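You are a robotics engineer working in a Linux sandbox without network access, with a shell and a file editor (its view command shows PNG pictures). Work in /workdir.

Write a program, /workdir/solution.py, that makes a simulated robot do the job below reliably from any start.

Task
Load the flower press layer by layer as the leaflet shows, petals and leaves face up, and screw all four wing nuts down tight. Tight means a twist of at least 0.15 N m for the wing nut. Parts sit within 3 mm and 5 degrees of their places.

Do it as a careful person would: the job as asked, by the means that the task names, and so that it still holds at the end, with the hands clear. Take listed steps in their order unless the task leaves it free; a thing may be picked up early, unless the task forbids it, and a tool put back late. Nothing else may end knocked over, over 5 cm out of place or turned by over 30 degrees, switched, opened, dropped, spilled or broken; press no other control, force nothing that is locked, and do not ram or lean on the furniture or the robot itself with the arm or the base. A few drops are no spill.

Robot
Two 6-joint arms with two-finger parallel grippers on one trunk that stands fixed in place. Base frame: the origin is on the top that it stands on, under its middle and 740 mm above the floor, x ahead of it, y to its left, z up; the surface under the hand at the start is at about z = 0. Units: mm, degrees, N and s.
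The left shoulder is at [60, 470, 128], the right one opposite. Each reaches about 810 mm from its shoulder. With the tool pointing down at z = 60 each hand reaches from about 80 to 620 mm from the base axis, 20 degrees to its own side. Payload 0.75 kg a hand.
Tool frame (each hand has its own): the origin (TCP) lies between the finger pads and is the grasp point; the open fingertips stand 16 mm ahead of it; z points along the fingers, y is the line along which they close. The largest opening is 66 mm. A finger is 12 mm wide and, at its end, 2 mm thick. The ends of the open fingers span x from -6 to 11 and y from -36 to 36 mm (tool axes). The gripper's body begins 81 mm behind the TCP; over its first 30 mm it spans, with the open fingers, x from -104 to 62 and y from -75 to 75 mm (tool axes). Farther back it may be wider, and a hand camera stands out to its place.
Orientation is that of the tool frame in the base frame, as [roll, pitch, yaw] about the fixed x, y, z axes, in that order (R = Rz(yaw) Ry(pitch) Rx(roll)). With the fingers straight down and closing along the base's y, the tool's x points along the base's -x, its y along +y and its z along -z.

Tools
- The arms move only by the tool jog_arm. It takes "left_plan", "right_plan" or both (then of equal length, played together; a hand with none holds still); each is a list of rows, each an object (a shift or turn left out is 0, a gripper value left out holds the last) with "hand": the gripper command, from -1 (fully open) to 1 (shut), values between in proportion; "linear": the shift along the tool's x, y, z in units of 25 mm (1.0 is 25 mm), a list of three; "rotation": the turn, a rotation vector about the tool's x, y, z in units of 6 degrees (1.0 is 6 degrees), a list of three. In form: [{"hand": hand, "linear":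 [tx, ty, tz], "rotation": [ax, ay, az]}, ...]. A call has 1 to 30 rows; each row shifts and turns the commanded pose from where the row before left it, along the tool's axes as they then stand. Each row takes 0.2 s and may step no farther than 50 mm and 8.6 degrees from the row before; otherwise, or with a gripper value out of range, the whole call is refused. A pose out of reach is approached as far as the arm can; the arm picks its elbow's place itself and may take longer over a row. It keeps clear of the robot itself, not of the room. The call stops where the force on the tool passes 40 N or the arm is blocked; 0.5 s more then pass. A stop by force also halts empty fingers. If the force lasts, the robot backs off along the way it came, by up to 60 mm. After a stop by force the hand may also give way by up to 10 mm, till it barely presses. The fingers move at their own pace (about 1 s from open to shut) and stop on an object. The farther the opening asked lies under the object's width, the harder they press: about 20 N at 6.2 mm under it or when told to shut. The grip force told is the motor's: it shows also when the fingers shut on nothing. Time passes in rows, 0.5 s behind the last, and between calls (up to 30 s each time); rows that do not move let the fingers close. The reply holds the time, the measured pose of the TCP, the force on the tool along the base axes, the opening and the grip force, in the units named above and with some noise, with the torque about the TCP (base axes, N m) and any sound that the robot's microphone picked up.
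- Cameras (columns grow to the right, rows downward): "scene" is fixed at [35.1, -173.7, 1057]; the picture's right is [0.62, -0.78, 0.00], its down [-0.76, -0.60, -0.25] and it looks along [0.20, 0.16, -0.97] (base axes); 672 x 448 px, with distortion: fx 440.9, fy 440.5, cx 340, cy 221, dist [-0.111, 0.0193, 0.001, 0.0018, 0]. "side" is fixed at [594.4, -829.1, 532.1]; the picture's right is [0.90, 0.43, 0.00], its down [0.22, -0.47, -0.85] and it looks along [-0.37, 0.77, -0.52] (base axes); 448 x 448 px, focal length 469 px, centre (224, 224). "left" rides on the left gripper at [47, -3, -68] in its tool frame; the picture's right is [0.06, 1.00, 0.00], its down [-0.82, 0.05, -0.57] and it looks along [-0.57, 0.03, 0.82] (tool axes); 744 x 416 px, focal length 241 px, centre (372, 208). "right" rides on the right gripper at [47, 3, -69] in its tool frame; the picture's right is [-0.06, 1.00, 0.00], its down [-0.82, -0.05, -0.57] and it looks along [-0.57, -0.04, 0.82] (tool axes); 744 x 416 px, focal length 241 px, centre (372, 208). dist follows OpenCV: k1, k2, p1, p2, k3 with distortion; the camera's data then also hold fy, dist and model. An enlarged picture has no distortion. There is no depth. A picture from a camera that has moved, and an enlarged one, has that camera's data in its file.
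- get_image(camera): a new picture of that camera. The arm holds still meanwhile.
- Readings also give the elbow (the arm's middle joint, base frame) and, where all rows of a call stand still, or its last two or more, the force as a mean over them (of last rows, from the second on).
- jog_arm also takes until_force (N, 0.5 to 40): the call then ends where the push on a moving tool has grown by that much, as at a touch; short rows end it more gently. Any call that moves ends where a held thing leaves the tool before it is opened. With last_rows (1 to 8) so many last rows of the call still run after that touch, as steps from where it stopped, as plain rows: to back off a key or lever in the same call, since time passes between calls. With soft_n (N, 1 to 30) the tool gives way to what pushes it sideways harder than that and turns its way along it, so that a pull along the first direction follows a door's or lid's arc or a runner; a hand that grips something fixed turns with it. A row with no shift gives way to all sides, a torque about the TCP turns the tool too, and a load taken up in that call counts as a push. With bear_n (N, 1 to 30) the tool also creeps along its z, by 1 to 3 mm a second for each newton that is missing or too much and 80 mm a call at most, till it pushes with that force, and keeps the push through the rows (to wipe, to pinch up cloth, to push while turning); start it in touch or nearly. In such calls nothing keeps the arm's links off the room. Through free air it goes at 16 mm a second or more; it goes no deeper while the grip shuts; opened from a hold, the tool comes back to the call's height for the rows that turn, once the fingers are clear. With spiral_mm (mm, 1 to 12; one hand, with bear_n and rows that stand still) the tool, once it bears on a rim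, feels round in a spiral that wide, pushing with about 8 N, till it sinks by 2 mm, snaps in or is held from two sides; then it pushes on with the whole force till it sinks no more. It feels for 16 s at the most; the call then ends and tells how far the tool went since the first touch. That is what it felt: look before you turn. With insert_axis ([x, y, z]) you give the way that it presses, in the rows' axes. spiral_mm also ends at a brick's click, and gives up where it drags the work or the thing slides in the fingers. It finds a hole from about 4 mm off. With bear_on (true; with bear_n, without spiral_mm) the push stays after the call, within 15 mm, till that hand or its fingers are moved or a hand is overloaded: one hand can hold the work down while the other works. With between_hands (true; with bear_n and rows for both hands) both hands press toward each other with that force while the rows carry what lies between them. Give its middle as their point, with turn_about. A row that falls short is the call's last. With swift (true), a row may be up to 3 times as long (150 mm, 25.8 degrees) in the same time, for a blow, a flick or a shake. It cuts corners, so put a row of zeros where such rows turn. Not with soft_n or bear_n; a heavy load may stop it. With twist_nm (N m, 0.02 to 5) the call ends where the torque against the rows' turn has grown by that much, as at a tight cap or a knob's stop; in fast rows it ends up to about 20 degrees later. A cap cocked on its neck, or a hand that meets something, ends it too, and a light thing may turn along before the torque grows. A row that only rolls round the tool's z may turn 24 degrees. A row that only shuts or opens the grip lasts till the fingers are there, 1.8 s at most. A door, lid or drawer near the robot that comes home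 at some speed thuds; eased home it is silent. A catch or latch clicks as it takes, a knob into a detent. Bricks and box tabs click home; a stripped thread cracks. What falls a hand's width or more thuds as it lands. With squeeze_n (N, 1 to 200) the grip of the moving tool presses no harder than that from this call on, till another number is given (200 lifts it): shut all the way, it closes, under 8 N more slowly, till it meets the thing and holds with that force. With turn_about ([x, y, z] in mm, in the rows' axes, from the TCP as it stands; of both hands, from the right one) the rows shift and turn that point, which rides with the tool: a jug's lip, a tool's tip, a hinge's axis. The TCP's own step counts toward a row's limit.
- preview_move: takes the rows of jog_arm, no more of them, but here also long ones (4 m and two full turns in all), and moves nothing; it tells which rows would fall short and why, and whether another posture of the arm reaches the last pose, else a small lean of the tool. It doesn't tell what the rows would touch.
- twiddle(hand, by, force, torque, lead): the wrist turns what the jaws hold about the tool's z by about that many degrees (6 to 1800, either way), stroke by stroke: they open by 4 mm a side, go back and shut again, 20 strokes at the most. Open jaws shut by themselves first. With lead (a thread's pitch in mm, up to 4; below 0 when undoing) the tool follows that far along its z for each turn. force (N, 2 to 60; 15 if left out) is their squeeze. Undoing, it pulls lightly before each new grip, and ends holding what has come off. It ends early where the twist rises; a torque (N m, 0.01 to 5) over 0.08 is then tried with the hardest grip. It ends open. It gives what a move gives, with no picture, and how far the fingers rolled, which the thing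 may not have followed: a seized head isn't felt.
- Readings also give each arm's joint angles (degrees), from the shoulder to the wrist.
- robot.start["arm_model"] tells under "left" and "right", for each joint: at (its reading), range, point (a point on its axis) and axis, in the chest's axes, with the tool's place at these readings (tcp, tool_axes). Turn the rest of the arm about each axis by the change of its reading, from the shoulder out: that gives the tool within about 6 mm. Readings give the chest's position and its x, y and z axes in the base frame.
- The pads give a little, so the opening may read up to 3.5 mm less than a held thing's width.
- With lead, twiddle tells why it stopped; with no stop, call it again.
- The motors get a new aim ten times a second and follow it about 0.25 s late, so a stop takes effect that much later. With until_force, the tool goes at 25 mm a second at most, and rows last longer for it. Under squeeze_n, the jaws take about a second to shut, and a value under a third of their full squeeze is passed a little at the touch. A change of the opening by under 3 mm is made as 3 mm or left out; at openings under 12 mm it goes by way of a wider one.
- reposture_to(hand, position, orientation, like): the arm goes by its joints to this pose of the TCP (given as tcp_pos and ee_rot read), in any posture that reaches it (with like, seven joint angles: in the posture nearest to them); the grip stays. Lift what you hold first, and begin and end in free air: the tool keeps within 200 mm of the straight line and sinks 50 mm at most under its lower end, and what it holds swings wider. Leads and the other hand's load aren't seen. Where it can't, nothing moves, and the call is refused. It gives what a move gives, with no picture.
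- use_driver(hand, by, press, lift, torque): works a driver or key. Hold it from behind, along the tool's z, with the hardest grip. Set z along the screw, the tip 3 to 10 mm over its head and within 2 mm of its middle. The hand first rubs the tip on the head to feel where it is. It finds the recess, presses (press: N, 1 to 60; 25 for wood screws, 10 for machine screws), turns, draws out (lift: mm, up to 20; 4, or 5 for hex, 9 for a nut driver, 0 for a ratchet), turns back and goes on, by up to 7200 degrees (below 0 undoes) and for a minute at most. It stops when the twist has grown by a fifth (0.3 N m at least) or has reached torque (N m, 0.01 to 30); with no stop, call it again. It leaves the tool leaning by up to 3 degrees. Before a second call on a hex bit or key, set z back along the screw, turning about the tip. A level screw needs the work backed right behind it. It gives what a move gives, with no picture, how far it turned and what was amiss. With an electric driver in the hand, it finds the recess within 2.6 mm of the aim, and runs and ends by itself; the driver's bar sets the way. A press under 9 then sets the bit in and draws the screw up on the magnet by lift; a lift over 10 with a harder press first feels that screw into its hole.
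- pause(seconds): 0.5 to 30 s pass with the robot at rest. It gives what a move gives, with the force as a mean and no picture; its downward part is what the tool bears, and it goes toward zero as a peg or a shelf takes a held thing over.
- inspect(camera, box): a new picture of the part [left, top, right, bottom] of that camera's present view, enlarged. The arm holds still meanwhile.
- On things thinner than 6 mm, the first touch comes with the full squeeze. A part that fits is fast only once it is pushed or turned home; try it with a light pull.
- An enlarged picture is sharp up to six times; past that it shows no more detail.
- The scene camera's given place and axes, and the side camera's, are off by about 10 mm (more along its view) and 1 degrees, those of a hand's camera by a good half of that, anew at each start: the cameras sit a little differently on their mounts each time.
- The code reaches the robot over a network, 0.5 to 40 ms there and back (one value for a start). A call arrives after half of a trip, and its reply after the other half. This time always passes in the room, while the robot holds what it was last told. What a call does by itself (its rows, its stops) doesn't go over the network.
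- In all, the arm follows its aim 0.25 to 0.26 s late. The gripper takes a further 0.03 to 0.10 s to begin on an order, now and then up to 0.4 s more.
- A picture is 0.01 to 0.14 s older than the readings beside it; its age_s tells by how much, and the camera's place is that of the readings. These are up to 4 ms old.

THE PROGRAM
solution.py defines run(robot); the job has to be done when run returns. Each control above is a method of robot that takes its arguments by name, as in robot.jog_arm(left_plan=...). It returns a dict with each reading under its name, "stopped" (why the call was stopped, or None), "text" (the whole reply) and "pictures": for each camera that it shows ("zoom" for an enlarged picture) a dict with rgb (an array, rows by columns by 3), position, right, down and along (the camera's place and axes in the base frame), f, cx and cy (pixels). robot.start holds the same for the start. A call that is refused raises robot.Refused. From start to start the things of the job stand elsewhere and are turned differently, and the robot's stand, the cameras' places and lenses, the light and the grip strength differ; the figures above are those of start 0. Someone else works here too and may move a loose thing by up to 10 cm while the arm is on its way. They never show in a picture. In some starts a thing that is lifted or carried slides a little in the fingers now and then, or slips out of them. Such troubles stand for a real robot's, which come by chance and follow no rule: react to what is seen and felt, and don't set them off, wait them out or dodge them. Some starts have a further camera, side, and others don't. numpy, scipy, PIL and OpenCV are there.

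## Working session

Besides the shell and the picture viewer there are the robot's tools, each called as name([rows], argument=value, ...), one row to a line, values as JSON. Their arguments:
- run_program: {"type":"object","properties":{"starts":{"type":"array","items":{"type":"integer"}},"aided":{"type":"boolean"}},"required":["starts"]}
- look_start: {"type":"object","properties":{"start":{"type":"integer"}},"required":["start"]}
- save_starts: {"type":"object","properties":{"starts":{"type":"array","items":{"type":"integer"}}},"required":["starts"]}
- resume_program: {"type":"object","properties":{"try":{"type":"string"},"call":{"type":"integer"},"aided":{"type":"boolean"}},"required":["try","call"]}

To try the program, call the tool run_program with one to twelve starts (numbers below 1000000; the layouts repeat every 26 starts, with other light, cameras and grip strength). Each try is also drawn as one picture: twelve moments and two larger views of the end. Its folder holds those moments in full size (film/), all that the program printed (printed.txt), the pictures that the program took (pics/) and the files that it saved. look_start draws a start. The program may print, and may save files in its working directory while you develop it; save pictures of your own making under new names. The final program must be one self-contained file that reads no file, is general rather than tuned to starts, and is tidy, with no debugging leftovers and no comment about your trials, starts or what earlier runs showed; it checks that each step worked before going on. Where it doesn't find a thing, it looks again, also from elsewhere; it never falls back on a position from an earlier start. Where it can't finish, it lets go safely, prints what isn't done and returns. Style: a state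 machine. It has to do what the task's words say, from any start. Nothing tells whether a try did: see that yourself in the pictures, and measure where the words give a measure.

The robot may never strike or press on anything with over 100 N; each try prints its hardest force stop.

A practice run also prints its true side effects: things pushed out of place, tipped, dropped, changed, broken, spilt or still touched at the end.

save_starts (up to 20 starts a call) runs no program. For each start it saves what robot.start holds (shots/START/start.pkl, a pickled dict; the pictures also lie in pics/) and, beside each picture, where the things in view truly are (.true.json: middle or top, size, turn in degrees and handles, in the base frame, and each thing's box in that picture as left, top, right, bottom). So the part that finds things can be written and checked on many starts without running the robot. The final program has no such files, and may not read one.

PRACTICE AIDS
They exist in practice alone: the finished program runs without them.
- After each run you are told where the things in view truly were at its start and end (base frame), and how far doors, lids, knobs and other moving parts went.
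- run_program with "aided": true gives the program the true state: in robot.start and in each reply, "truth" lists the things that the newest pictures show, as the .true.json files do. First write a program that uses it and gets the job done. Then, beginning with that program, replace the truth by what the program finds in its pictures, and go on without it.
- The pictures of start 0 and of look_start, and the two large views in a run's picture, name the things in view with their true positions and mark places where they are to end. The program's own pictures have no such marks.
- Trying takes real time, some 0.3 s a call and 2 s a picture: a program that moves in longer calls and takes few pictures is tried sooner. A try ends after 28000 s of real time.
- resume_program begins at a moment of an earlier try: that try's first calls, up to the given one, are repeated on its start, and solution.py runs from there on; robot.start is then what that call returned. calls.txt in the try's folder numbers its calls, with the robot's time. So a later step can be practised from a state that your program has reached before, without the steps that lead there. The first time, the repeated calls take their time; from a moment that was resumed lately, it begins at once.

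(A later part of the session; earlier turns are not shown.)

```bash
cd /workdir && head -c 28000 src/h_job.py
```

```text
# ---------------------------------------------------------------------------
# The job
# ---------------------------------------------------------------------------
SURE = 0.6
PARKING = {"left": shift(335, 470, 260) @ pointing_down(0), "right": shift(290, -520, 260) @ pointing_down(0)}
LOOKOUTS = {"left": [(160, 120), (290, 120), (420, 120), (420, 340), (480, 470), (290, 370), (190, 320)],
            "right": [(280, -170), (250, 50), (440, 20), (450, -170), (450, -400), (280, -400), (110, -330), (110, -130)]}
FREE_FIELD = (186, 0, 558, 208)
WRIST_ROLL = np.array([0, 0, 0, 0, 0, 1.0])
TIGHT = 0.35  # N m; well over what is asked, since the reading includes the wrist's friction
SLIP = 40  # degrees that the fingers slip on a tight nut before they meet its wings


class State(enum.Enum):
    PREPARE = enum.auto()
    CHOOSE = enum.auto()
    FIND_PRESS = enum.auto()
    CALIBRATE = enum.auto()
    SURVEY = enum.auto()
    MOVE_PRESS = enum.auto()
    MAKE_ROOM = enum.auto()
    SIGHT_PRESS = enum.auto()
    LAY_LAYER = enum.auto()
    FETCH_PART = enum.auto()
    SET_COLLAR = enum.auto()
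    START_NUT = enum.auto()
    RUN_DOWN = enum.auto()
    TIGHTEN = enum.auto()
    RECOVER = enum.auto()
    FINISH = enum.auto()
    DONE = enum.auto()


class Job:
    """A state machine. Each state is the method of its name and returns the next
    state; a step that does not work raises Trouble, which leads to RECOVER."""

    def __init__(self, robot):
        self.robot, self.room, self.press, self.parts = robot, Room(), Press(), []
        self.left, self.right = Arm(robot, "left", self.room), Arm(robot, "right", self.room)
        self.arm = self.right
        self.calibration = Calibration([self.left.body, self.right.body])
        self.calibrated, self.surveyed, self.mat = set(), set(), {}
        self.press_found, self.sighted_by = False, None
        self.drags_left, self.choices, self.troubles = 10, Counter(), Counter()
        self.loose, self.tight = [], set()
        self.origin = None
        self.state = State.PREPARE

    def run(self):
        while self.state is not State.DONE:
            try:
                self.state = getattr(self, self.state.name.lower())()
            except (Trouble, self.robot.Refused) as trouble:
                print(f"{self.state.name}: {trouble}")
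                self.troubles[self.press.progress] += 1
                self.state = State.DONE if self.state is State.FINISH else State.RECOVER

    # -- The states ---------------------------------------------------------

    def prepare(self):
        """Parks the arms, and finds from the fingers how each camera sits."""
        for arm in (self.right, self.left):
            arm.opening = 40
            arm.travel(PARKING[arm.side])
            shot = arm.shoot(box=(272, 104, 472, 216))
            shot.clear[3:-3, 3:-3] = 1
            fit = Fit(shot, fingers(arm.gap), arm.tool, 10, 0, (8, 8, 0.6, 0.6))
            fit = Fit(shot, fingers(arm.gap), fit.pose, 2, 0, (8, 8, 0.6, 0.6))
            if fit.score > 0.7:
                self.calibration.add(arm.body, fit, False)
            arm.grip(OPEN)
        return State.CHOOSE

    def choose(self):
        """Takes the first thing that is still to be done."""
        press = self.press
        self.mind()
        self.choices[press.progress] += 1
        if self.choices[press.progress] > 70:
            return State.FINISH
        if not self.press_found:
            return State.FIND_PRESS
        sheets_left = press.wanted in SHEETS
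        misplaced = self.drags_left and not press.collars and awkwardness(press.pose, sheets_left) > (
            25 if press.layers else 8)
        with_left = sheets_left and (press.pose[1, 3] > 0 or not misplaced)
        for arm in [self.right] + [self.left] * bool(with_left):
            if arm not in self.surveyed:
                self.use(arm)
                return State.SURVEY if arm in self.calibrated else State.CALIBRATE
        hemmed_in = [] if misplaced or press.layers else self.hemmed_in()
        if any(self.can_grip(part) for part in hemmed_in):
            return State.MAKE_ROOM
        if misplaced or (hemmed_in and self.drags_left):
            return State.MOVE_PRESS
        self.use(self.left if sheets_left else self.right)
        if press.wanted in LEAFLET:
            return State.LAY_LAYER if self.sighted_by is self.arm else State.SIGHT_PRESS
        if self.loose:
            return State.RUN_DOWN
        if press.wanted:
            part = self.next_part()
            if part.lies or tilt_of(self.choose_grip(part)) < 179:
                return State.FETCH_PART
            return State.SET_COLLAR if part.kind is COLLAR else State.START_NUT
        return State.TIGHTEN if len(self.tight) < 4 else State.FINISH

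    def find_press(self):
        """Looks for the press where it was last, and then all over the table."""
        press = self.press
        places = [] if press.pose is None else [(self.arm, press.pose[:2, 3])]
        for arm, place in places + [(self.right, place) for place in self.lookouts("right")]:
            self.use(arm)
            rough = arm not in self.calibrated
            guesses = hunt(self.overlook(place), PLANK, press.top - 7, 7, True, 3)
            if press.pose is not None:
                guesses = [guess @ turn(2, 180 * (abs(wrap(yaw_of(guess) - yaw_of(press.pose))) > 90))
                           for guess in guesses]
            for guess in guesses:
                shot = arm.shoot_at(press.shape, guess, 30)
                fit = fit_wood(shot, press.shape, guess, [0, 1] if press.collars else range(2, 6), rough)
                if press.wanted is BOARD:
                    closed = fit_wood(shot, Press(LEAFLET).shape, guess, [6, 7], rough)
                    if closed.score > max(0.72, fit.score):
                        fit = closed
                        press.layers.append(BOARD)
                if fit.score > 0.72 and (press.layers or fit.score > fit_wood(shot, BOARD.shape, guess, [1], rough).score):
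                    press.pose = level(*fit.pose[:2, 3], 0, yaw_of(fit.pose))
                    if not press.layers:
                        self.calibration.new_place(press.pose)
                        self.calibration.add(arm.body, fit, True)
                        press.pose = self.calibration.places[-1]
                    self.press_found, self.sighted_by = True, None
                    return State.CHOOSE
        raise Trouble("the press is not to be seen")

    def calibrate(self):
        """Looks at the bare base from the postures that tell most about the arm's errors.
        That also corrects the other arm, so what it has surveyed is out of date."""
        arm, calibration = self.arm, self.calibration
        views = []
        for yaw, lean, distance in itertools.product(range(-180, 180, 30), (-10, 5, 20, 35), (230, 320, 420)):
            tool = arm.viewpoint(carry(self.press.pose, [0, 0, 30]), yaw, lean, distance)
            if tool[2, 3] > 130 and arm.effort(tool) < 22 and not self.room.intrusion(carry(tool, HAND_POINTS), 30):
                views.append((tool, distance))
        misses = 0
        while calibration.count(arm.body) < 8:
            views = [view for view in views if arm.solve(view[0]) is not None]
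            if misses > 2 or not views:
                raise Trouble("the views of the base do not agree")
            count, base = calibration.count(arm.body), calibration.places[-1]
            gains = [calibration.gain(arm.body, arm.body.joints(tool), distance) if count > 1
                     else -abs(distance - 320) - abs(arm.body.joints(tool)[[3, 5]]).sum() for tool, distance in views]
            arm.travel(views.pop(np.argmax(gains))[0])
            shot = arm.shoot_at(BASE, base, 12 if count > 2 else 40)
            if count > 2:
                fit = Fit(shot, BASE, base, 6, 2, (6, 4, 1.5, 2))
            else:
                fit = fit_wood(shot, BASE, Fit(shot, BASE, base, 30, 8, (20, 10, 4, 8), warm=True).pose, range(2, 6), True)
            if fit.score > 0.72:
                calibration.add(arm.body, fit, True)
            misses += calibration.count(arm.body) <= count
        self.press.pose = calibration.places[-1]
        self.calibrated.add(arm)
        self.surveyed.clear()
        self.room.forget()
        return State.CHOOSE

    def survey(self):
        """Finds the parts on this arm's side, and where the table is free."""
        arm = self.arm
        others = [part for part in self.parts if (part.kind in SHEETS) == (arm is self.right)]
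        shots, found = [], []
        for place in self.lookouts(arm.side):
            shots.append(self.overlook(place))
            if arm is self.left:
                self.find_sheets(shots[-1], found)
            else:
                self.find_board(shots[-1], found)
                self.find_small_parts(shots[-1], found)
        self.parts = others + found
        for shot in shots:
            self.room.carve(shot, [self.press] + [part for part in self.parts if part.kind not in SHEETS])
        self.room.build()
        self.surveyed.add(arm)
        return State.CHOOSE

    def move_press(self):
        """Pulls the press by a stud toward where the arms work well, after clearing its way."""
        press = self.press
        arms = [arm for arm in (self.right, self.left) if arm in self.calibrated]
        parts = [part for part in self.parts if part.kind not in SHEETS]
        stuck = [part for part in parts if not self.can_grip(part)]
        self.mind()
        try:
            pulls, blocking = plan_drag(press, arms, parts, stuck, press.wanted in SHEETS)
        except Trouble:
            self.drags_left = 0
            return State.CHOOSE
        if blocking:
            self.use(self.right)
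            self.set_aside(blocking[0], [pose for pull in pulls for pose in pull.path])
            return State.CHOOSE
        pull, arm = pulls[0], pulls[0].arm
        self.use(arm)
        self.drags_left -= 1

        def on_stud(height):
            return shift(*press.stud(pull.number)[:2, 3], height) @ pull.grip

        arm.opening = 26
        arm.travel(on_stud(STUD_TOP - press.top + 20))
        for slack in (8, 2, 2):
            self.sight(slack)
            if slack > 2 or apart(arm.tool, on_stud(0)) > 1.2:
                arm.settle(on_stud(STUD_TOP - press.top), 0.8)
        self.go_down(on_stud(0))
        arm.grip(0, squeeze_n=200)
        if arm.gap < 3:
            raise Trouble("the fingers missed the stud")
        self.press_found, held = False, arm.tool
        way = pull.end - pull.start
        for share in np.r_[np.linspace(0, 1, 2 + int(pull.length / 25))[1:], 1, 1]:
            trailing = arm.goal[:3, 3] - arm.tool[:3, 3]
            if np.linalg.norm(trailing) > 35 or arm.send(arm.line(shift(*(way * share + 0.8 * trailing)) @ held, 12)):
                break
        press.pose = Pull(press.pose, pull.number, shift(*(arm.tool - held)[:2, 3]) @ press.pose).path[-1]
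        arm.play([arm.joints - arm.lag] * 2)
        arm.grip(26)
        arm.rise(130)
        return State.CHOOSE

    def make_room(self):
        """Takes a part away from beside the press while the hand still gets at it."""
        self.use(self.right)
        self.set_aside(next(part for part in self.hemmed_in() if self.can_grip(part)), [self.press.pose])
        return State.CHOOSE

    def sight_press(self):
        """Measures the press from the posture in which the next layer will be laid,
        and counts that layer if it is there already."""
        arm, press, kind = self.arm, self.press, self.press.wanted
        arm.opening = kind.opening
        arm.travel(self.seat(kind) @ shift(z=STUD_TOP + 28) @ layer_grip(kind))
        bottom = press.top
        fit = self.spot(kind.shape, press.pose @ shift(z=bottom), 5, (2, 1.5, 1, 2), 2)
        if fit.score > SURE and (fit.share([1]) > 0.4 if kind is BOARD else kind_of_sheet(fit, self.mat[arm]) is kind):
            press.layers.append(kind)
        self.sight(5)
        place = press.pose @ shift(z=bottom)
        if press.top > bottom and np.linalg.norm(to_twist(inverse(place) @ fit.pose)[:3]) > 3.5:
            press.layers.pop()
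        if press.top > bottom:
            self.parts = [part for part in self.parts if apart(part.pose, place) > 20]
        elif any(apart(part.pose, place) < 5 for part in self.parts):
            raise Trouble(f"the {kind.name} does not lie in its place")
        self.sighted_by = arm if (press.wanted in SHEETS) == (kind in SHEETS) else None
        return State.CHOOSE

    def lay_layer(self):
        """Takes the next sheet or the board, and lets it down between or over the studs."""
        arm, press, kind = self.arm, self.press, self.press.wanted
        part, grip, seat = self.next_part(), layer_grip(kind), self.seat(kind)
        self.sighted_by = None
        self.mind(part)
        part.pose = easiest([(0, part.frame @ turn(2, flip)) for flip in (0, 180)],
                            lambda frame: arm.effort(frame @ grip, kind.opening, Room.CLUTTER))
        self.pick(part, grip)
        over = seat @ shift(z=STUD_TOP + 30)
        if kind is not BOARD:
            arm.travel(easiest([(0, over @ shift(y=side) @ grip) for side in (-100, 100)],
                               lambda tool: arm.effort(tool) + apart(tool, arm.tool) / 50))
            self.check_load()
            fit = self.spot(press.shape, press.pose, 5, (3, 2, 0.7, 2), 2)
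            if fit.score < 0.45 or apart(fit.pose, press.pose) > 3.5:
                raise Trouble("the press is not where it was")
        arm.travel(over @ grip)
        for _ in range(3):
            self.line_up(seat @ shift(z=STUD_TOP + 8), grip)
            if self.thread(seat @ shift(z=STUD_TOP - 10)):
                break
            arm.rise(arm.tool[2, 3] + 25, 8)
        else:
            raise Trouble(f"the {kind.name} catches on the studs")
        jut = -carry(inverse(arm.hold), finger_points(arm.gap))[:, 2].min()
        self.go_down(seat @ shift(z=press.top + (-2 if kind is BOARD else 1.5 + max(0, jut))) @ inverse(arm.hold), 6)
        if kind is BOARD:
            tips = Shape([stud(place, press.top + BOARD.height) for place in STUDS], [], board_solids(press.top))
            shot = arm.shoot_at(tips, seat, 10)
            if best_fit(Fit(shot, tips, seat, slack, 0, (2, 2, 1, 1)) for slack in (0, 3)).score < 0.45:
                raise Trouble("the studs do not show through the board")
        self.let_go(seat @ shift(z=press.top))
        return State.SIGHT_PRESS

    def fetch_part(self):
        """Brings the next collar or nut to where, and as, it can be taken from straight above."""
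        self.set_aside(self.next_part(), [self.press.pose])
        return State.CHOOSE

    def set_collar(self):
        arm, press = self.arm, self.press
        number = min(set(range(4)) - press.collars)
        part = self.next_part()
        self.pick(part, self.choose_grip(part))
        for _ in range(3):
            foot, tool = self.hold_over(number, 0)
            arm.lower(shift(z=press.top + 4 - STUD_TOP - 6) @ tool, 4)
            self.check_load()
            middle = carry(inverse(foot) @ arm.carried, UP * 4.5)
            if apart(middle, UP) < 3 and middle[2] < STUD_TOP - 1:
                break
            arm.rise(arm.tool[2, 3] + 25, 8)
        else:
            raise Trouble("the collar catches on the stud")
        place = foot @ shift(z=press.top)
        self.let_go(place)
        arm.rise(110)
        fit = self.spot(COLLAR.shape, place, 3, (2, 2, 0.5, 0.1), 0)
        if fit.score < SURE or np.linalg.norm(fit.pose[:3, 3] - place[:3, 3]) > 3:
            raise Trouble("the collar is not on its stud")
        press.collars.add(number)
        self.parts.remove(part)
        return State.CHOOSE

    def start_nut(self):
        """Sets an upright nut on a stud and turns it till the thread has taken it."""
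        arm, press = self.arm, self.press
        number = min(set(range(4)) - set(press.nuts))
        part = self.next_part()
        self.pick(part, self.choose_grip(part))
        for _ in range(3):
            foot, tool = self.hold_over(number, -130)
            self.go_down(shift(z=-10) @ tool, 3)
            self.roll(160, 12)
            place = foot @ shift(z=STUD_TOP - 2)
            fit = self.spot_nut(levelled(place))
            if fit.score > SURE and apart(fit.pose, place) < 2.5 and fit.pose[2, 3] < place[2, 3] + 2:
                break
            stopped = arm.send(arm.line(shift(z=30) @ arm.goal, 6))
            if stopped or arm.gap < 5:
                break
        else:
            raise Trouble("the nut does not take the thread")
        press.nuts[number] = inverse(press.pose) @ place
        self.loose.append(number)
        self.parts.remove(part)
        self.let_go(place)
        return State.RUN_DOWN

    def run_down(self):
        """Spins a nut down, in half turns, till it is close over its collar."""
        arm = self.arm
        self.reach_nut(self.loose[0], 8)
        for stroke in range(9):
            if stroke:
                self.roll(-20, 22)
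            arm.grip(0, squeeze_n=200)
            stopped = arm.gap > 15.5 or self.roll(160, 18 if stroke < 6 else 9, twist_nm=0.1)
            arm.grip(NUT.opening)
            if stopped:
                break
        self.loose.pop(0)
        arm.rise(125)
        return State.CHOOSE

    def tighten(self):
        """Gives a nut one slow stroke. The nuts take turns, crosswise, till none gives any more."""
        arm, press = self.arm, self.press
        number = next(iter(press.nuts))
        self.reach_nut(number, 4.5)
        arm.grip(0, squeeze_n=200)
        if not 9 < arm.gap < 15.5:
            raise Trouble("the fingers are not on the nut")
        first = arm.joints[5]
        while arm.aim[5] < 160 and arm.torque[2] < TIGHT:
            self.roll(arm.aim[5] + (2 if arm.torque[2] > 0.2 else 5), 5)
        tight = arm.torque[2] >= TIGHT
        self.tight = self.tight | {number} if tight and arm.joints[5] - first < SLIP + 20 else set()
        if tight:
            press.nuts[number] = press.nuts.pop(number)
        self.roll(arm.joints[5] - 2, 5)
        arm.grip(NUT.opening)
        arm.rise(125)
        return State.CHOOSE

    def recover(self):
        """Puts back what the hand holds, and has everything looked for anew."""
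        if self.troubles[self.press.progress] > 8:
            return State.FINISH
        self.press_found = False
        self.surveyed.discard(self.arm)
        self.empty_hand()
        return State.CHOOSE

    def finish(self):
        press = self.press
        missing = [f"the {kind.name} is not laid" for kind in LEAFLET[len(press.layers):]]
        missing += [f"{4 - len(done)} {what}" for done, what in (
            (press.collars, "collars are not on"), (self.tight, "wing nuts are not tight")) if len(done) < 4]
        print("Not done: " + "; ".join(missing) if missing else "The press is loaded and screwed down.")
        self.empty_hand()
        self.mind()
        self.arm.travel(PARKING[self.arm.side])
        return State.DONE

    # -- Looking ------------------------------------------------------------

    def use(self, arm):
        """Only one arm is over the work at a time."""
        if arm is not self.arm:
            self.arm.travel(PARKING[self.arm.side])
            self.arm = arm

    def mind(self, but=None, press=None):
        """Has the hand keep clear of the press and of all parts but one."""
        things = self.parts + [press or self.press] * (self.press.pose is not None)
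        self.room.furnish([thing for thing in things if thing is not but])

    def lookouts(self, side):
        """The places to look at; they shift after each trouble."""
        count = self.troubles[self.press.progress]
        return LOOKOUTS[side] + carry(turn(2, 137 * count), [50 * (count > 1), 0, 0])[:2]

    def overlook(self, place):
        """A picture of the table around a place."""
        arm = self.arm
        arm.opening = OPEN
        options = [(abs(lean - 4) + abs(yaw) / 4 + (400 - distance) / 5, (yaw, lean, distance))
                   for yaw in range(-90, 91, 15) for lean in range(-20, 41, 6) for distance in (400, 350)]

        def effort(view):
            tool = arm.viewpoint(np.r_[place, 0], *view)
            return 2 * arm.effort(tool) + self.room.intrusion(carry(tool, HAND_POINTS), 30)

        arm.travel(arm.viewpoint(np.r_[place, 0], *easiest(options, effort, 300)))
        return arm.shoot(box=FREE_FIELD)

    def find_sheets(self, shot, found):
        self.mat[self.arm] = colour_of_mat(shot)
        for guess in hunt(shot, SHEET, RACK_TOP + 3, 2.5, False, 12):
            if all(apart(guess, thing.pose) > 25 for thing in found + [self.press]):
                fit = Fit(shot, CARD.shape, guess @ shift(z=RACK_TOP), 4, 4, (4, 2, 0.7, 4))
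                kind = fit.score > 0.75 and kind_of_sheet(fit, self.mat[self.arm])
                if kind and shot.shows(carry(fit.view, kind.shape.corners)).mean() > 0.7:
                    found.append(Part(kind, levelled(fit.pose)))

    def find_board(self, shot, found):
        if BOARD not in self.press.layers + [part.kind for part in found]:
            for guess in hunt(shot, PLANK, 8, 5, True, 3):
                if apart(guess, self.press.pose) > 60:
                    fit = fit_wood(shot, BOARD.shape, guess, [1], False)
                    if fit.score > 0.72:
                        found.append(Part(BOARD, levelled(fit.pose)))
                        return

    def find_small_parts(self, shot, found):
        for point in specks(shot, [self.press] + [part for part in found if part.kind is BOARD]):
            if all(apart(point, part.pose) > 20 for part in found):
                score, part = fit_small_part(self.arm.shoot_at(NUT.shape, shift(*point), 15), point)
                if score > SURE:
                    found.append(part)

    def spot(self, shape, pose, slack, doubt, slack_yaw):
        """Fits a thing near where it should be, in an enlarged picture."""
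        arm = self.arm
        shot = arm.shoot_at(shape, pose, 8 + slack)
        if arm.load:
            shot.cover(arm.load.shape, arm.carried, 2)
        return best_fit((Fit(shot, shape, pose, slack * share, slack_yaw * share, doubt) for share in (1, 0.4, 0)), 0.8)

    def sight(self, slack):
        """Measures anew where the press stands."""
        fit = self.spot(self.press.shape, self.press.pose, slack, (3, 2, 0.7, 3), slack / 2)
        if fit.score < 0.5:
            raise Trouble("the press is not where it was")
        self.press.pose = levelled(fit.pose, STUD_TOP)

    def spot_stud(self, number):
        """The pose of a stud's foot, from its tip near the place that the whole press has given."""
        press, foot = self.press, self.press.stud(number)
        floor = press.top + COLLAR.height * (number in press.collars)
        tip = Shape([stud((0, 0), floor - 3)], [(circle(2.05, 16), STUD_TOP)], [prism(circle(20), 0, floor)])
        fit = self.spot(tip, foot, 2, (1.5, 0.1, 0.1, 0.1), 0)
        return levelled(fit.pose, STUD_TOP) if fit.score > 0.5 and apart(fit.pose, foot) < 1.5 else foot

    def spot_nut(self, pose):
        """Fits an upright nut near a place, however it is turned."""
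        shot = self.arm.shoot_at(NUT.shape, pose, 10)
        return best_fit((Fit(shot, NUT.shape, pose @ shift(z=z) @ turn(2, yaw), 3, 15, (2, 2, 0.5, 10))
                         for z in (0, -3) for yaw in range(0, 180, 30)), 0.85)

    def check_load(self):
        """Measures how the load sits in the fingers; returns how far it has shifted there."""
        arm, shape = self.arm, self.arm.load.shape
        shot = arm.shoot_at(shape, arm.carried, 14)
        pivot = arm.tool @ shift(4, 0, FINGERTIP - 4)
        round_one = arm.load.kind is COLLAR
        fits = (Fit(shot, shape, pivot @ shift(x=slide) @ turn(1, pitch) @ inverse(pivot) @ arm.carried,
                    3, 0 if round_one else 3, (2, 2, 3, 0.1 if round_one else 3))
                for slide in (0, -6, 6) for pitch in (0, -8, 8, -16, 16, -26, 26))
        fit = next(fits)
        if fit.score < 0.8:
            fit = max(fit, best_fit(fits), key=lambda other: other.score + 0.15 * (other is fit))
        if fit.score < 0.5 or arm.gap < 5:
            raise Trouble(f"the {arm.load.kind.name} is not in the fingers as it should be")
        shifted = np.linalg.norm(carry(fit.pose, shape.corners) - carry(arm.carried, shape.corners), axis=1).max()
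        arm.hold = inverse(arm.tool) @ fit.pose
        return shifted

    # -- Handling -----------------------------------------------------------

    def next_part(self):
        """The part to take next: an upright one, and the nearest to the press."""
        parts = [part for part in self.parts if part.kind is self.press.wanted]
        if not parts:
            raise Trouble(f"no {self.press.wanted.name} is to be seen")
        return min(parts, key=lambda part: (part.lies, apart(part.pose, self.press.pose)))

    def seat(self, kind):
        """The press's pose, turned end for end if the arm lays a layer better so."""
        return easiest([(0, self.press.pose @ turn(2, flip)) for flip in (0, 180)], lambda seat: max(
            self.arm.effort(seat @ shift(z=z) @ layer_grip(kind), floor=STUD_TOP + 20)
            for z in (self.press.top + 2, STUD_TOP + 8)), 150)

    def choose_grip(self, part, press=None):
        """The right hand's best grip on the board, a collar or a nut."""
        kind = part.kind
        if kind is BOARD:
            grips = [(0, turn(2, flip) @ layer_grip(BOARD)) for flip in (0, 180)]
        elif part.droop:
            grips = [(abs(lean + 14) / 4, side_grip(kind, yaw, lean if yaw == 0 else -lean))
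                     for yaw in (0, 180) for lean in (-28, -14, 0)]
        elif part.lies:
            grips = [(0, tipping_grip(kind))] + [(15 + abs(lean) / 4 + yaw % 180 / 4, side_grip(kind, yaw, lean))
                                                 for yaw in range(0, 360, 90) for lean in (-28, -14, 0, 14, 28)]
        else:
            grips = [(lean and 12 + lean / 3, upright_grip(kind, yaw, lean))
                     for yaw in range(0, 360, 15 if kind is COLLAR else 180) for lean in (0, 10, 20, 30)]
        self.mind(part, press)
        return easiest(grips, lambda grip: self.right.effort(part.frame @ grip, part.opening))

    def can_grip(self, part, press=None):
        try:
            return self.choose_grip(part, press) is not None
        except Trouble:
            return False

    def hemmed_in(self):
        """The parts from which the loaded press would keep the hand."""
        loaded = Press(LEAFLET, self.press.pose)
        return [part for part in self.parts if part.kind not in SHEETS
                and distance(part, [loaded.pose]) < 60 and not self.can_grip(part, loaded)]

    def go_down(self, tool, pace=9, exact=False):
        stopped = (self.arm.creep if exact else self.arm.lower)(tool, pace)
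        if stopped:
            raise Trouble(stopped)

    def pick(self, part, grip):
        """Homes in on a part by sight, grips it and lifts it a little."""
        arm, kind = self.arm, part.kind
        hover = np.ptp(carry(part.pose, part.shape.corners)[:, 2]) - carry(grip, [4, 0, FINGERTIP])[2] + 11
        tilt, yaw = (4 if part.lies else 1), (0 if kind is COLLAR and not part.lies else 1)
        arm.opening = part.opening
        arm.travel(shift(z=hover + 42) @ part.frame @ grip)
        for attempt in range(5):
            slack = 3 if attempt else 10
            fit = self.spot(part.shape, part.pose, slack, (slack / 2.5 + 1, 2, tilt, 0.1 + 4 * yaw), 0.7 * slack * yaw)
            if fit.score < SURE:
                raise Trouble(f"the {kind.name} is not where it was")
            part.pose = fit.pose
            miss = carr
```

```bash
cd /workdir && tail -c +28001 src/h_job.py
```

```text
y(inverse(arm.tool), (shift(z=hover) @ part.frame @ grip)[:3, 3])
            if attempt and abs(miss[1]) < 1.2 and np.linalg.norm(miss) < 3:
                break
            arm.settle(shift(z=hover) @ part.frame @ grip, 0.8)
        self.origin = part.frame @ grip
        self.go_down(self.origin, 7, exact=True)
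        arm.ease()
        arm.grip(0, squeeze_n=6 if part.lies else kind.squeeze)
        arm.load, arm.hold = part, inverse(arm.tool) @ part.pose
        if arm.gap < 5:
            raise Trouble(f"the fingers missed the {kind.name}")
        arm.rise(arm.tool[2, 3] + 14, 8)
        self.check_load()

    def let_go(self, pose):
        """Opens the fingers on a part that should come to rest in a pose."""
        arm, part = self.arm, self.arm.load
        arm.grip(part.opening)
        part.pose, arm.load = pose, None

    def set_aside(self, part, path):
        """Takes a part to a roomy spot off the press's path. A lying one is stood up there
        if the grip allows it; if not, it is laid so that the next grip will."""
        arm, kind = self.arm, part.kind
        grip = self.choose_grip(part)
        swing, then = 0, grip if kind is BOARD else upright_grip(kind, 0, 0)
        if part.lies and not part.droop and np.allclose(grip, tipping_grip(kind)):
            swing = 70
        elif part.lies:
            swing, then = part.droop, tipping_grip(kind)
        load = np.vstack([carry(inverse(part.frame @ grip) @ part.pose, part.shape.corners), finger_points(0)])
        put = grounded(turn(1, -swing) @ grip, load)
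        frame = easiest(self.free_spots(part, path),
                        lambda frame: sum(arm.effort(frame @ way, part.opening) for way in (put, then)))
        self.pick(part, grip)
        arm.travel(shift(z=30) @ frame @ put)
        self.check_load()
        tool = grounded(frame @ put, np.vstack([carry(arm.hold, part.shape.corners), finger_points(arm.gap)]))
        arm.settle(shift(z=15) @ tool, 2)
        self.go_down(tool, 6, exact=True)
        self.let_go(arm.carried)
        arm.play(arm.line(arm.goal @ shift(z=-45), 15))
        if kind is not BOARD:
            point = carry(part.pose, part.shape.corners).mean(0)
            score, seen = fit_small_part(arm.shoot_at(NUT.shape, shift(*point), 15), point)
            if score < SURE or seen.kind is not kind:
                raise Trouble(f"the {kind.name} has not stayed where it was put")
            part.pose = seen.pose

    def free_spots(self, part, path):
        """Places on the table for a part, each with a bias against the far ones."""
        room = 115 if part.kind is BOARD else 50
        others = [other for other in self.parts if other is not part]
        for reach, heading in itertools.product(range(260, 441, 30), range(-30, 80, 6)):
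            spot = (shift(*SHOULDERS["right"][:2]) @ turn(2, heading) @ shift(reach))[:3, 3]
            if (self.room.at(self.room.space, spot) > room and all(apart(spot, pose) > room + 100 for pose in path)
                    and all(apart(spot, other.pose) > room + (85 if other.kind is BOARD else 10) for other in others)):
                yield from ((apart(spot, part.pose) / 40, shift(*spot) @ turn(2, yaw)) for yaw in range(0, 360, 20))

    def hold_over(self, number, wrist):
        """Brings the collar or nut in the hand just over a stud's tip, by sight, with the wrist
        near an angle. Returns the poses of the stud's foot and of the tool."""
        arm, press = self.arm, self.press

        def over(foot, yaw, height):
            if tilt_of(pointing_down(0) @ arm.hold) > 12:
                raise Trouble(f"the {arm.load.kind.name} hangs aslant in the fingers")
            return foot @ level(0, 0, STUD_TOP + height, yaw) @ inverse(arm.hold)

        def effort(yaw):
            low = over(press.stud(number), yaw, -10)
            cost = arm.effort(low, arm.load.opening, STUD_TOP + 1)
            return cost if np.isinf(cost) else cost + abs(arm.need(low)[5] - wrist) / 8

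        yaw = easiest([(0, yaw) for yaw in range(0, 360, 10)], effort)
        arm.travel(over(press.stud(number), yaw, 50))
        self.check_load()
        self.sight(10)
        arm.settle(over(press.stud(number), yaw, 32), 1)
        self.sight(2)
        foot = self.spot_stud(number)
        self.check_load()
        arm.settle(over(foot, yaw, 6), 0.45)
        return foot, over(foot, yaw, 6)

    def empty_hand(self):
        """Puts a load back where it was taken, opens the fingers and rises."""
        arm = self.arm
        if arm.load and arm.gap > 5:
            arm.travel(shift(z=25) @ self.origin)
            arm.settle(shift(z=15) @ self.origin, 2)
            arm.lower(shift(z=1) @ self.origin, 5)
        arm.grip(arm.load.opening if arm.load else max(arm.opening, NUT.opening))
        arm.load = None
        arm.rise(140)

    def line_up(self, goal, grip):
        """Brings the layer in the hand to a pose, by sight."""
        arm = self.arm
        for attempt in range(5):
            self.check_load()
            if tilt_of(grip @ arm.hold) > 9:
                raise Trouble(f"the {arm.load.kind.name} hangs aslant in the fingers")
            corners = carry(inverse(goal) @ arm.carried, at_height(STUDS, 0))
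            if attempt and np.linalg.norm(corners[:, :2] - STUDS, axis=1).max() < 0.9:
                return
            arm.settle(goal @ inverse(arm.hold), 0.5)

    def thread(self, goal):
        """Lowers the load past the studs' tips; tells whether it went freely."""
        arm = self.arm
        stopped = arm.lower(goal @ inverse(arm.hold), 4)
        return self.check_load() < 3.5 and not stopped and arm.carried[2, 3] < goal[2, 3] + 4

    # -- Screwing -----------------------------------------------------------

    def reach_nut(self, number, height):
        """Brings the open fingers round a nut on its stud, their tips at a height over its collar."""
        arm, press = self.arm, self.press

        def around(above):
            nut = press.pose @ press.nuts[number]
            nut[2, 3] = press.pose[2, 3] + press.top + COLLAR.height
            return min((nut @ body_grip(flip, height + above) for flip in (0, 180)),
                       key=lambda tool: abs(70 + arm.body.joints(tool)[5]))

        arm.opening = NUT.opening
        arm.travel(around(50))
        self.sight(10)
        for attempt in range(4):
            fit = self.spot_nut(press.pose @ press.nuts[number])
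            if fit.score < SURE or apart(fit.pose, press.stud(number)) > 4:
                raise Trouble("the nut is not to be seen on its stud")
            press.nuts[number] = inverse(press.pose) @ levelled(fit.pose)
            if attempt and apart(arm.tool, around(0)) < 1:
                break
            if abs(arm.joints[5] - arm.need(around(25))[5]) > 15:
                self.roll(arm.need(around(25))[5], 22)
            arm.settle(around(25), 0.6)
        self.go_down(around(0), 6, exact=True)

    def roll(self, angle, step, **options):
        """Turns the wrist alone to an angle, by so many degrees a row. Returns why it stopped short, or None."""
        arm = self.arm
        way = angle - arm.aim[5]
        return arm.send(arm.aim + np.outer(np.linspace(0, way, 2 + int(abs(way) / step))[1:], WRIST_ROLL), **options)


def run(robot):
    Job(robot).run()
```

```bash
cd /workdir && cat src/a_geometry.py src/b_things.py
```

```text
import enum
import itertools
from collections import Counter
from typing import NamedTuple

import cv2
import numpy as np
from scipy.spatial import ConvexHull
from scipy.spatial.transform import Rotation

cv2.setNumThreads(1)

# ---------------------------------------------------------------------------
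# Geometry. Poses are 4 x 4 matrices; lengths are in mm, angles in degrees.
# A twist is a shift followed by a rotation vector in radians.
# ---------------------------------------------------------------------------
UP = np.array([0.0, 0.0, 1.0])
DEG = np.pi / 180


def turn(axis, angle):
    """The pose that turns by an angle about the x (0), y (1) or z (2) axis."""
    c, s = np.cos(angle * DEG), np.sin(angle * DEG)
    i, j = (axis + 1) % 3, (axis + 2) % 3
    pose = np.eye(4)
    pose[i, i], pose[i, j], pose[j, i], pose[j, j] = c, -s, s, c
    return pose


def shift(x=0.0, y=0.0, z=0.0):
    pose = np.eye(4)
    pose[:3, 3] = x, y, z
    return pose


def level(x, y, z, yaw):
    """The pose of a thing that stands level."""
    return shift(x, y, z) @ turn(2, yaw)


def inverse(pose):
    result = np.eye(4)
    result[:3, :3] = pose[:3, :3].T
    result[:3, 3] = -pose[:3, 3] @ pose[:3, :3]
    return result


def carry(pose, points):
    return np.asarray(points, float) @ pose[:3, :3].T + pose[:3, 3]


def from_twist(twist):
    pose = shift(*twist[:3])
    pose[:3, :3] = cv2.Rodrigues(np.array(twist[3:], float))[0]
    return pose


def to_twist(pose):
    return np.r_[pose[:3, 3], Rotation.from_matrix(pose[:3, :3]).as_rotvec()]


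def adjoint(pose):
    """Takes twists from a frame's own axes to those in which its pose is given."""
    axes = pose[:3, :3]
    return np.block([[axes, np.cross(pose[:3, 3], axes.T).T], [np.zeros((3, 3)), axes]])


def yaw_of(pose):
    return bearing(pose[:2, 0])


def tilt_of(pose):
    return np.arccos(np.clip(pose[2, 2], -1, 1)) / DEG


def wrap(angle, period=360.0):
    return (angle + period / 2) % period - period / 2


def apart(a, b):
    """The horizontal distance between two poses or points."""
    a, b = (p[:2, 3] if np.ndim(p) == 2 else np.asarray(p)[:2] for p in (a, b))
    return np.hypot(*(a - b))


def bearing(vector):
    return np.arctan2(vector[1], vector[0]) / DEG


def levelled(pose, height=0):
    """Takes the tilt out of a pose, leaving its point at a height in place."""
    return level(*(carry(pose, UP * height) - UP * height), yaw_of(pose))


def pointing_down(yaw, lean=0.0):
    """A tool orientation. The camera is on the side opposite to the yaw, and a
    positive lean takes the wrist to that side too."""
    return turn(2, yaw) @ turn(1, 180 - lean)


def rectangle(a, b):
    return np.array([(a, -b), (a, b), (-a, b), (-a, -b)], float)


def circle(radius, count=32):
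    angles = np.arange(count) * 2 * np.pi / count
    return radius * np.c_[np.cos(angles), np.sin(angles)]


def at_height(outline, z):
    return np.c_[outline, np.full(len(outline), z)]


class Solid:
    """A convex body, given by its outlines at several heights."""

    def __init__(self, *layers, place=np.eye(4)):
        corners = carry(place, np.vstack([at_height(*layer) for layer in layers]))
        hull = ConvexHull(corners)
        self.corners = corners[hull.vertices]
        self.planes = np.unique(hull.equations.round(5), axis=0)

    def hides(self, eye, points, margin):
        """Tells for each point whether the body, grown by a margin, lies before it."""
        near = self.planes[:, :3] @ eye + self.planes[:, 3] - margin
        far = points @ self.planes[:, :3].T + self.planes[:, 3] - margin
        crossing = near / np.where(near == far, 1e-9, near - far)
        enter = np.where((near > 0) & (far <= 0), crossing, 0).max(1)
        leave = np.where((near <= 0) & (far > 0), crossing, 1).min(1)
        return (enter < leave) & ~((near > 0) & (far > 0)).any(1)


def prism(outline, bottom, top, place=np.eye(4)):
    return Solid((outline, bottom), (outline, top), place=place)


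class Shape:
    """What a camera sees of a thing: the outlines of its convex solids, and
    rims (outline, height), which show from above. Screens hide what lies
    behind them, but their own edges do not count."""

    def __init__(self, solids, rims=(), screens=()):
        self.solids, self.screens = solids, list(screens)
        self.rims = [at_height(*rim) for rim in rims]
        self.corners = np.vstack([solid.corners for solid in solids])

    def hides(self, eye, points, margin):
        return np.any([solid.hides(eye, points, margin) for solid in self.solids + self.screens], axis=0)


# ---------------------------------------------------------------------------
# The parts of the press, each with its origin under its middle, and the hand
# ---------------------------------------------------------------------------
STUDS = rectangle(62, 28)[[0, 2, 1, 3]]
STUD_TOP = 73.3
BASE_TOP = 22.2
RACK_TOP = 16.0
PLANK = rectangle(75, 41)
SHEET = np.array([(73, -11), (73, 11), (54, 30), (-54, 30),
                  (-73, 11), (-73, -11), (-54, -30), (54, -30)], float)
WING = np.array([(6.3, 2.8), (11.2, 4.5), (16, 11.3), (16.35, 16.2), (14, 19), (9.2, 18), (5.1, 8.9)])
OPEN = 66.0
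FINGERTIP = 16.0


def ring(radius, height, bevel=0.35, place=np.eye(4)):
    return Solid((circle(radius - bevel), 0), (circle(radius), bevel),
                 (circle(radius), height - bevel), (circle(radius - bevel), height), place=place)


def stud(place, bottom):
    return Solid((circle(3, 16), bottom), (circle(3, 16), STUD_TOP - 1.7), (circle(2.05, 16), STUD_TOP),
                 place=shift(*place))


def board_solids(bottom):
    knob = Solid((circle(8), 19.5), (circle(13), 24.5), (circle(13), 34.5), (circle(8.5), 38.5), place=shift(z=bottom))
    return [prism(PLANK, bottom, bottom + 12.7), knob]


def sheet(thickness):
    return Shape([prism(SHEET, 0, thickness)], [(SHEET, thickness)])


class Kind(NamedTuple):
    """A kind of part: its height, how wide the hand opens for it and how hard it squeezes."""
    name: str
    shape: Shape
    height: float
    opening: float
    squeeze: float


CARD = Kind("card", sheet(3), 3, OPEN, 5)
PINK = Kind("pink blotter", sheet(2), 2, OPEN, 5)
GREEN = Kind("green blotter", sheet(2), 2, OPEN, 5)
WHITE = Kind("white blotter", sheet(2), 2, OPEN, 5)
PAD = Kind("pad", sheet(5), 5, OPEN, 5)
BOARD = Kind("top board", Shape(board_solids(0), [(PLANK, 12.7)]), 12.5, 50, 200)
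COLLAR = Kind("collar", Shape([ring(9, 9)], [(circle(8.65), 9), (circle(4.5), 9)]), 9, 38, 12)
NUT = Kind("wing nut", Shape([ring(7.05, 9.1)] + [prism(WING, -1.45, 1.45, turn(2, side) @ turn(0, 90))
                                                  for side in (0, 180)]), 19, 42, 12)
SHEETS = (CARD, PINK, GREEN, WHITE, PAD)
LEAFLET = (CARD, PINK, CARD, GREEN, CARD, WHITE, CARD, PAD, BOARD)
BASE = Shape([prism(PLANK, 0, 8.7), prism(PLANK, 8.7, BASE_TOP)] + [stud(place, BASE_TOP) for place in STUDS],
             [(PLANK, BASE_TOP)])

RADIUS = {COLLAR: 9, NUT: 7.05}
DROOP = 29.5  # degrees by which a lying nut may have tipped onto its wings


def lying(kind, x, y, heading, droop=0):
    """The pose of a collar or wing nut that lies on the table, its axis along a heading."""
    tipped = shift(9.1) @ turn(1, droop) @ shift(-9.1)
    return level(x, y, 0, heading) @ tipped @ shift(z=RADIUS[kind]) @ turn(2, 90) @ turn(0, 90)


class Part:
    """A loose part, and where it was last seen."""

    def __init__(self, kind, pose):
        self.kind, self.pose = kind, pose

    @property
    def shape(self):
        return self.kind.shape

    @property
    def lies(self):
        return tilt_of(self.pose) > 45

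    @property
    def droop(self):
        return DROOP if tilt_of(self.pose) > 90 + DROOP / 2 else 0

    @property
    def opening(self):
        return 50 if self.lies and self.kind is NUT else self.kind.opening

    @property
    def frame(self):
        """The frame that grips refer to: level, unless the part rests aslant."""
        if self.lies:
            return level(*self.pose[:2, 3], 0, bearing(self.pose[:2, 2]))
        return self.pose if self.kind in LEAFLET and tilt_of(self.pose) > 3 else levelled(self.pose)


class Press:
    """The base and what is on it. Collars and nuts are kept by the number of their stud."""

    def __init__(self, layers=(), pose=None):
        self.pose = pose
        self.layers, self.collars, self.nuts = list(layers), set(), {}

    @property
    def wanted(self):
        """The kind of part that goes on next, if there is one."""
        if BOARD not in self.layers:
            return LEAFLET[len(self.layers)]
        return COLLAR if len(self.collars) < 4 else NUT if len(self.nuts) < 4 else None

    @property
    def progress(self):
        return len(self.layers) + len(self.collars) + len(self.nuts)

    @property
    def top(self):
        return BASE_TOP + sum(kind.height - 0.15 for kind in self.layers)

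    def stud(self, number):
        return self.pose @ shift(*STUDS[number])

    @property
    def shape(self):
        if not self.layers:
            return BASE
        if BOARD not in self.layers:
            return Shape(BASE.solids, [(PLANK, BASE_TOP)], [prism(SHEET * [1.01, 1.03], BASE_TOP, self.top)])
        under = self.top - BOARD.height
        screens = [prism(SHEET, BASE_TOP, under)]
        screens += [ring(10, 9, place=shift(*STUDS[k], self.top)) for k in self.collars]
        screens += [ring(17, 26, place=shift(*STUDS[k], self.top + COLLAR.height)) for k in self.nuts]
        return Shape(BASE.solids[:2] + [stud(place, self.top) for place in STUDS] + board_solids(under),
                     [(PLANK, self.top)], screens)


def fingers(gap, with_roots=False):
    """The fingers in the tool's frame."""
    def section(back, front, inner, outer, side):
        return np.array([(x, side * (gap / 2 + y)) for x in (back, front) for y in (inner, outer)])

    solids = [Solid((section(-1.0, 8.8, 0, 1.8, side), FINGERTIP), (section(-17.7, 15.1, 4.3, 29.5, side), -30))
              for side in (1, -1)]
    if with_roots:
        solids += [prism(section(-30, 20, 6, 120, side), -58, -27) for side in (1, -1)]
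    return Shape(solids)


def lattice(pitch, *sections):
    """Points that fill a body given by its sections (z, x from and to, y from and to)."""
    def spaced(first, last):
        return np.linspace(first, last, 2 + int(np.max(np.abs(np.subtract(last, first))) // pitch))

    return np.array([(x, y, z) for first, last in zip(sections, sections[1:]) for z, *box in spaced(first, last)
                     for x in spaced(*box[:2]) for y in spaced(*box[2:])])


FINGER_POINTS = np.vstack([lattice(4.5, (16, -1, 9, 0, 2), (-5, -10, 12, 2, 15)),
                           lattice(9, (-5, -10, 12, 2, 15), (-30, -22, 18, 4, 30))])
HAND_POINTS = np.vstack([lattice(18, (-32, -22, 22, -62, 62), (-70, -22, 22, -62, 62)),
                         lattice(18, (-75, -30, 30, -75, 75), (-105, -30, 30, -75, 75)),
                         lattice(18, (-68, 35, 64, -15, 15), (-98, 35, 64, -15, 15)),
                         lattice(18, (-88, -122, -112, -24, 24), (-115, -137, -50, -24, 24), (-150, -100, -45, -24, 24)),
                         lattice(30, (-110, -40, 40, -40, 40), (-250, -40, 40, -40, 40))])


def finger_points(gap):
    return np.vstack([(FINGER_POINTS + [0, gap / 2, 0]) * [1, side, 1] for side in (1, -1)])


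def pinch(height, yaw, lean, depth):
    """A grip whose fingertips reach a depth past a point above a part's origin."""
    return shift(z=height) @ pointing_down(yaw, lean) @ shift(-4, 0, depth - FINGERTIP)


def layer_grip(kind):
    """Sheets are taken by their long edges, the board by its knob."""
    return pinch(27, 90, -12, 7) if kind is BOARD else pinch(kind.height / 2, 0, -22, 3.5)


def side_grip(kind, yaw, lean):
    """A grip on a lying collar or nut, with the fingertips just clear of the table.
    Across its axis, a nut is taken by its wing tips."""
    along = 14 if kind is NUT and yaw % 180 == 0 else 4.5
    grip = shift(along, 0, RADIUS[kind]) @ pointing_down(yaw, lean) @ shift(-4 - lean / 14, 0, -10)
    lowest = carry(grip, finger_points(0))[:, 2].min()
    return grip @ shift(z=(lowest - 0.8) / np.cos(lean * DEG))


def body_grip(yaw, height, lean=0):
    """A grip on the body of an upright nut, with its wings between the fingers."""
    return shift(z=height + lean / 8) @ pointing_down(yaw, lean) @ shift(-1.5, 0, -FINGERTIP)


def upright_grip(kind, yaw, lean):
    return pinch(4.5, yaw, lean, 3) if kind is COLLAR else body_grip(yaw, 1.5, lean)


def grounded(tool, load):
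    """A tool pose, raised or lowered till the lowest of some points (tool frame) is just over the table."""
    return shift(z=0.5 - carry(tool, load)[:, 2].min()) @ tool


def tipping_grip(kind):
    """The grip from which the wrist can tip a lying part upright."""
    return side_grip(kind, 0, -28)
```

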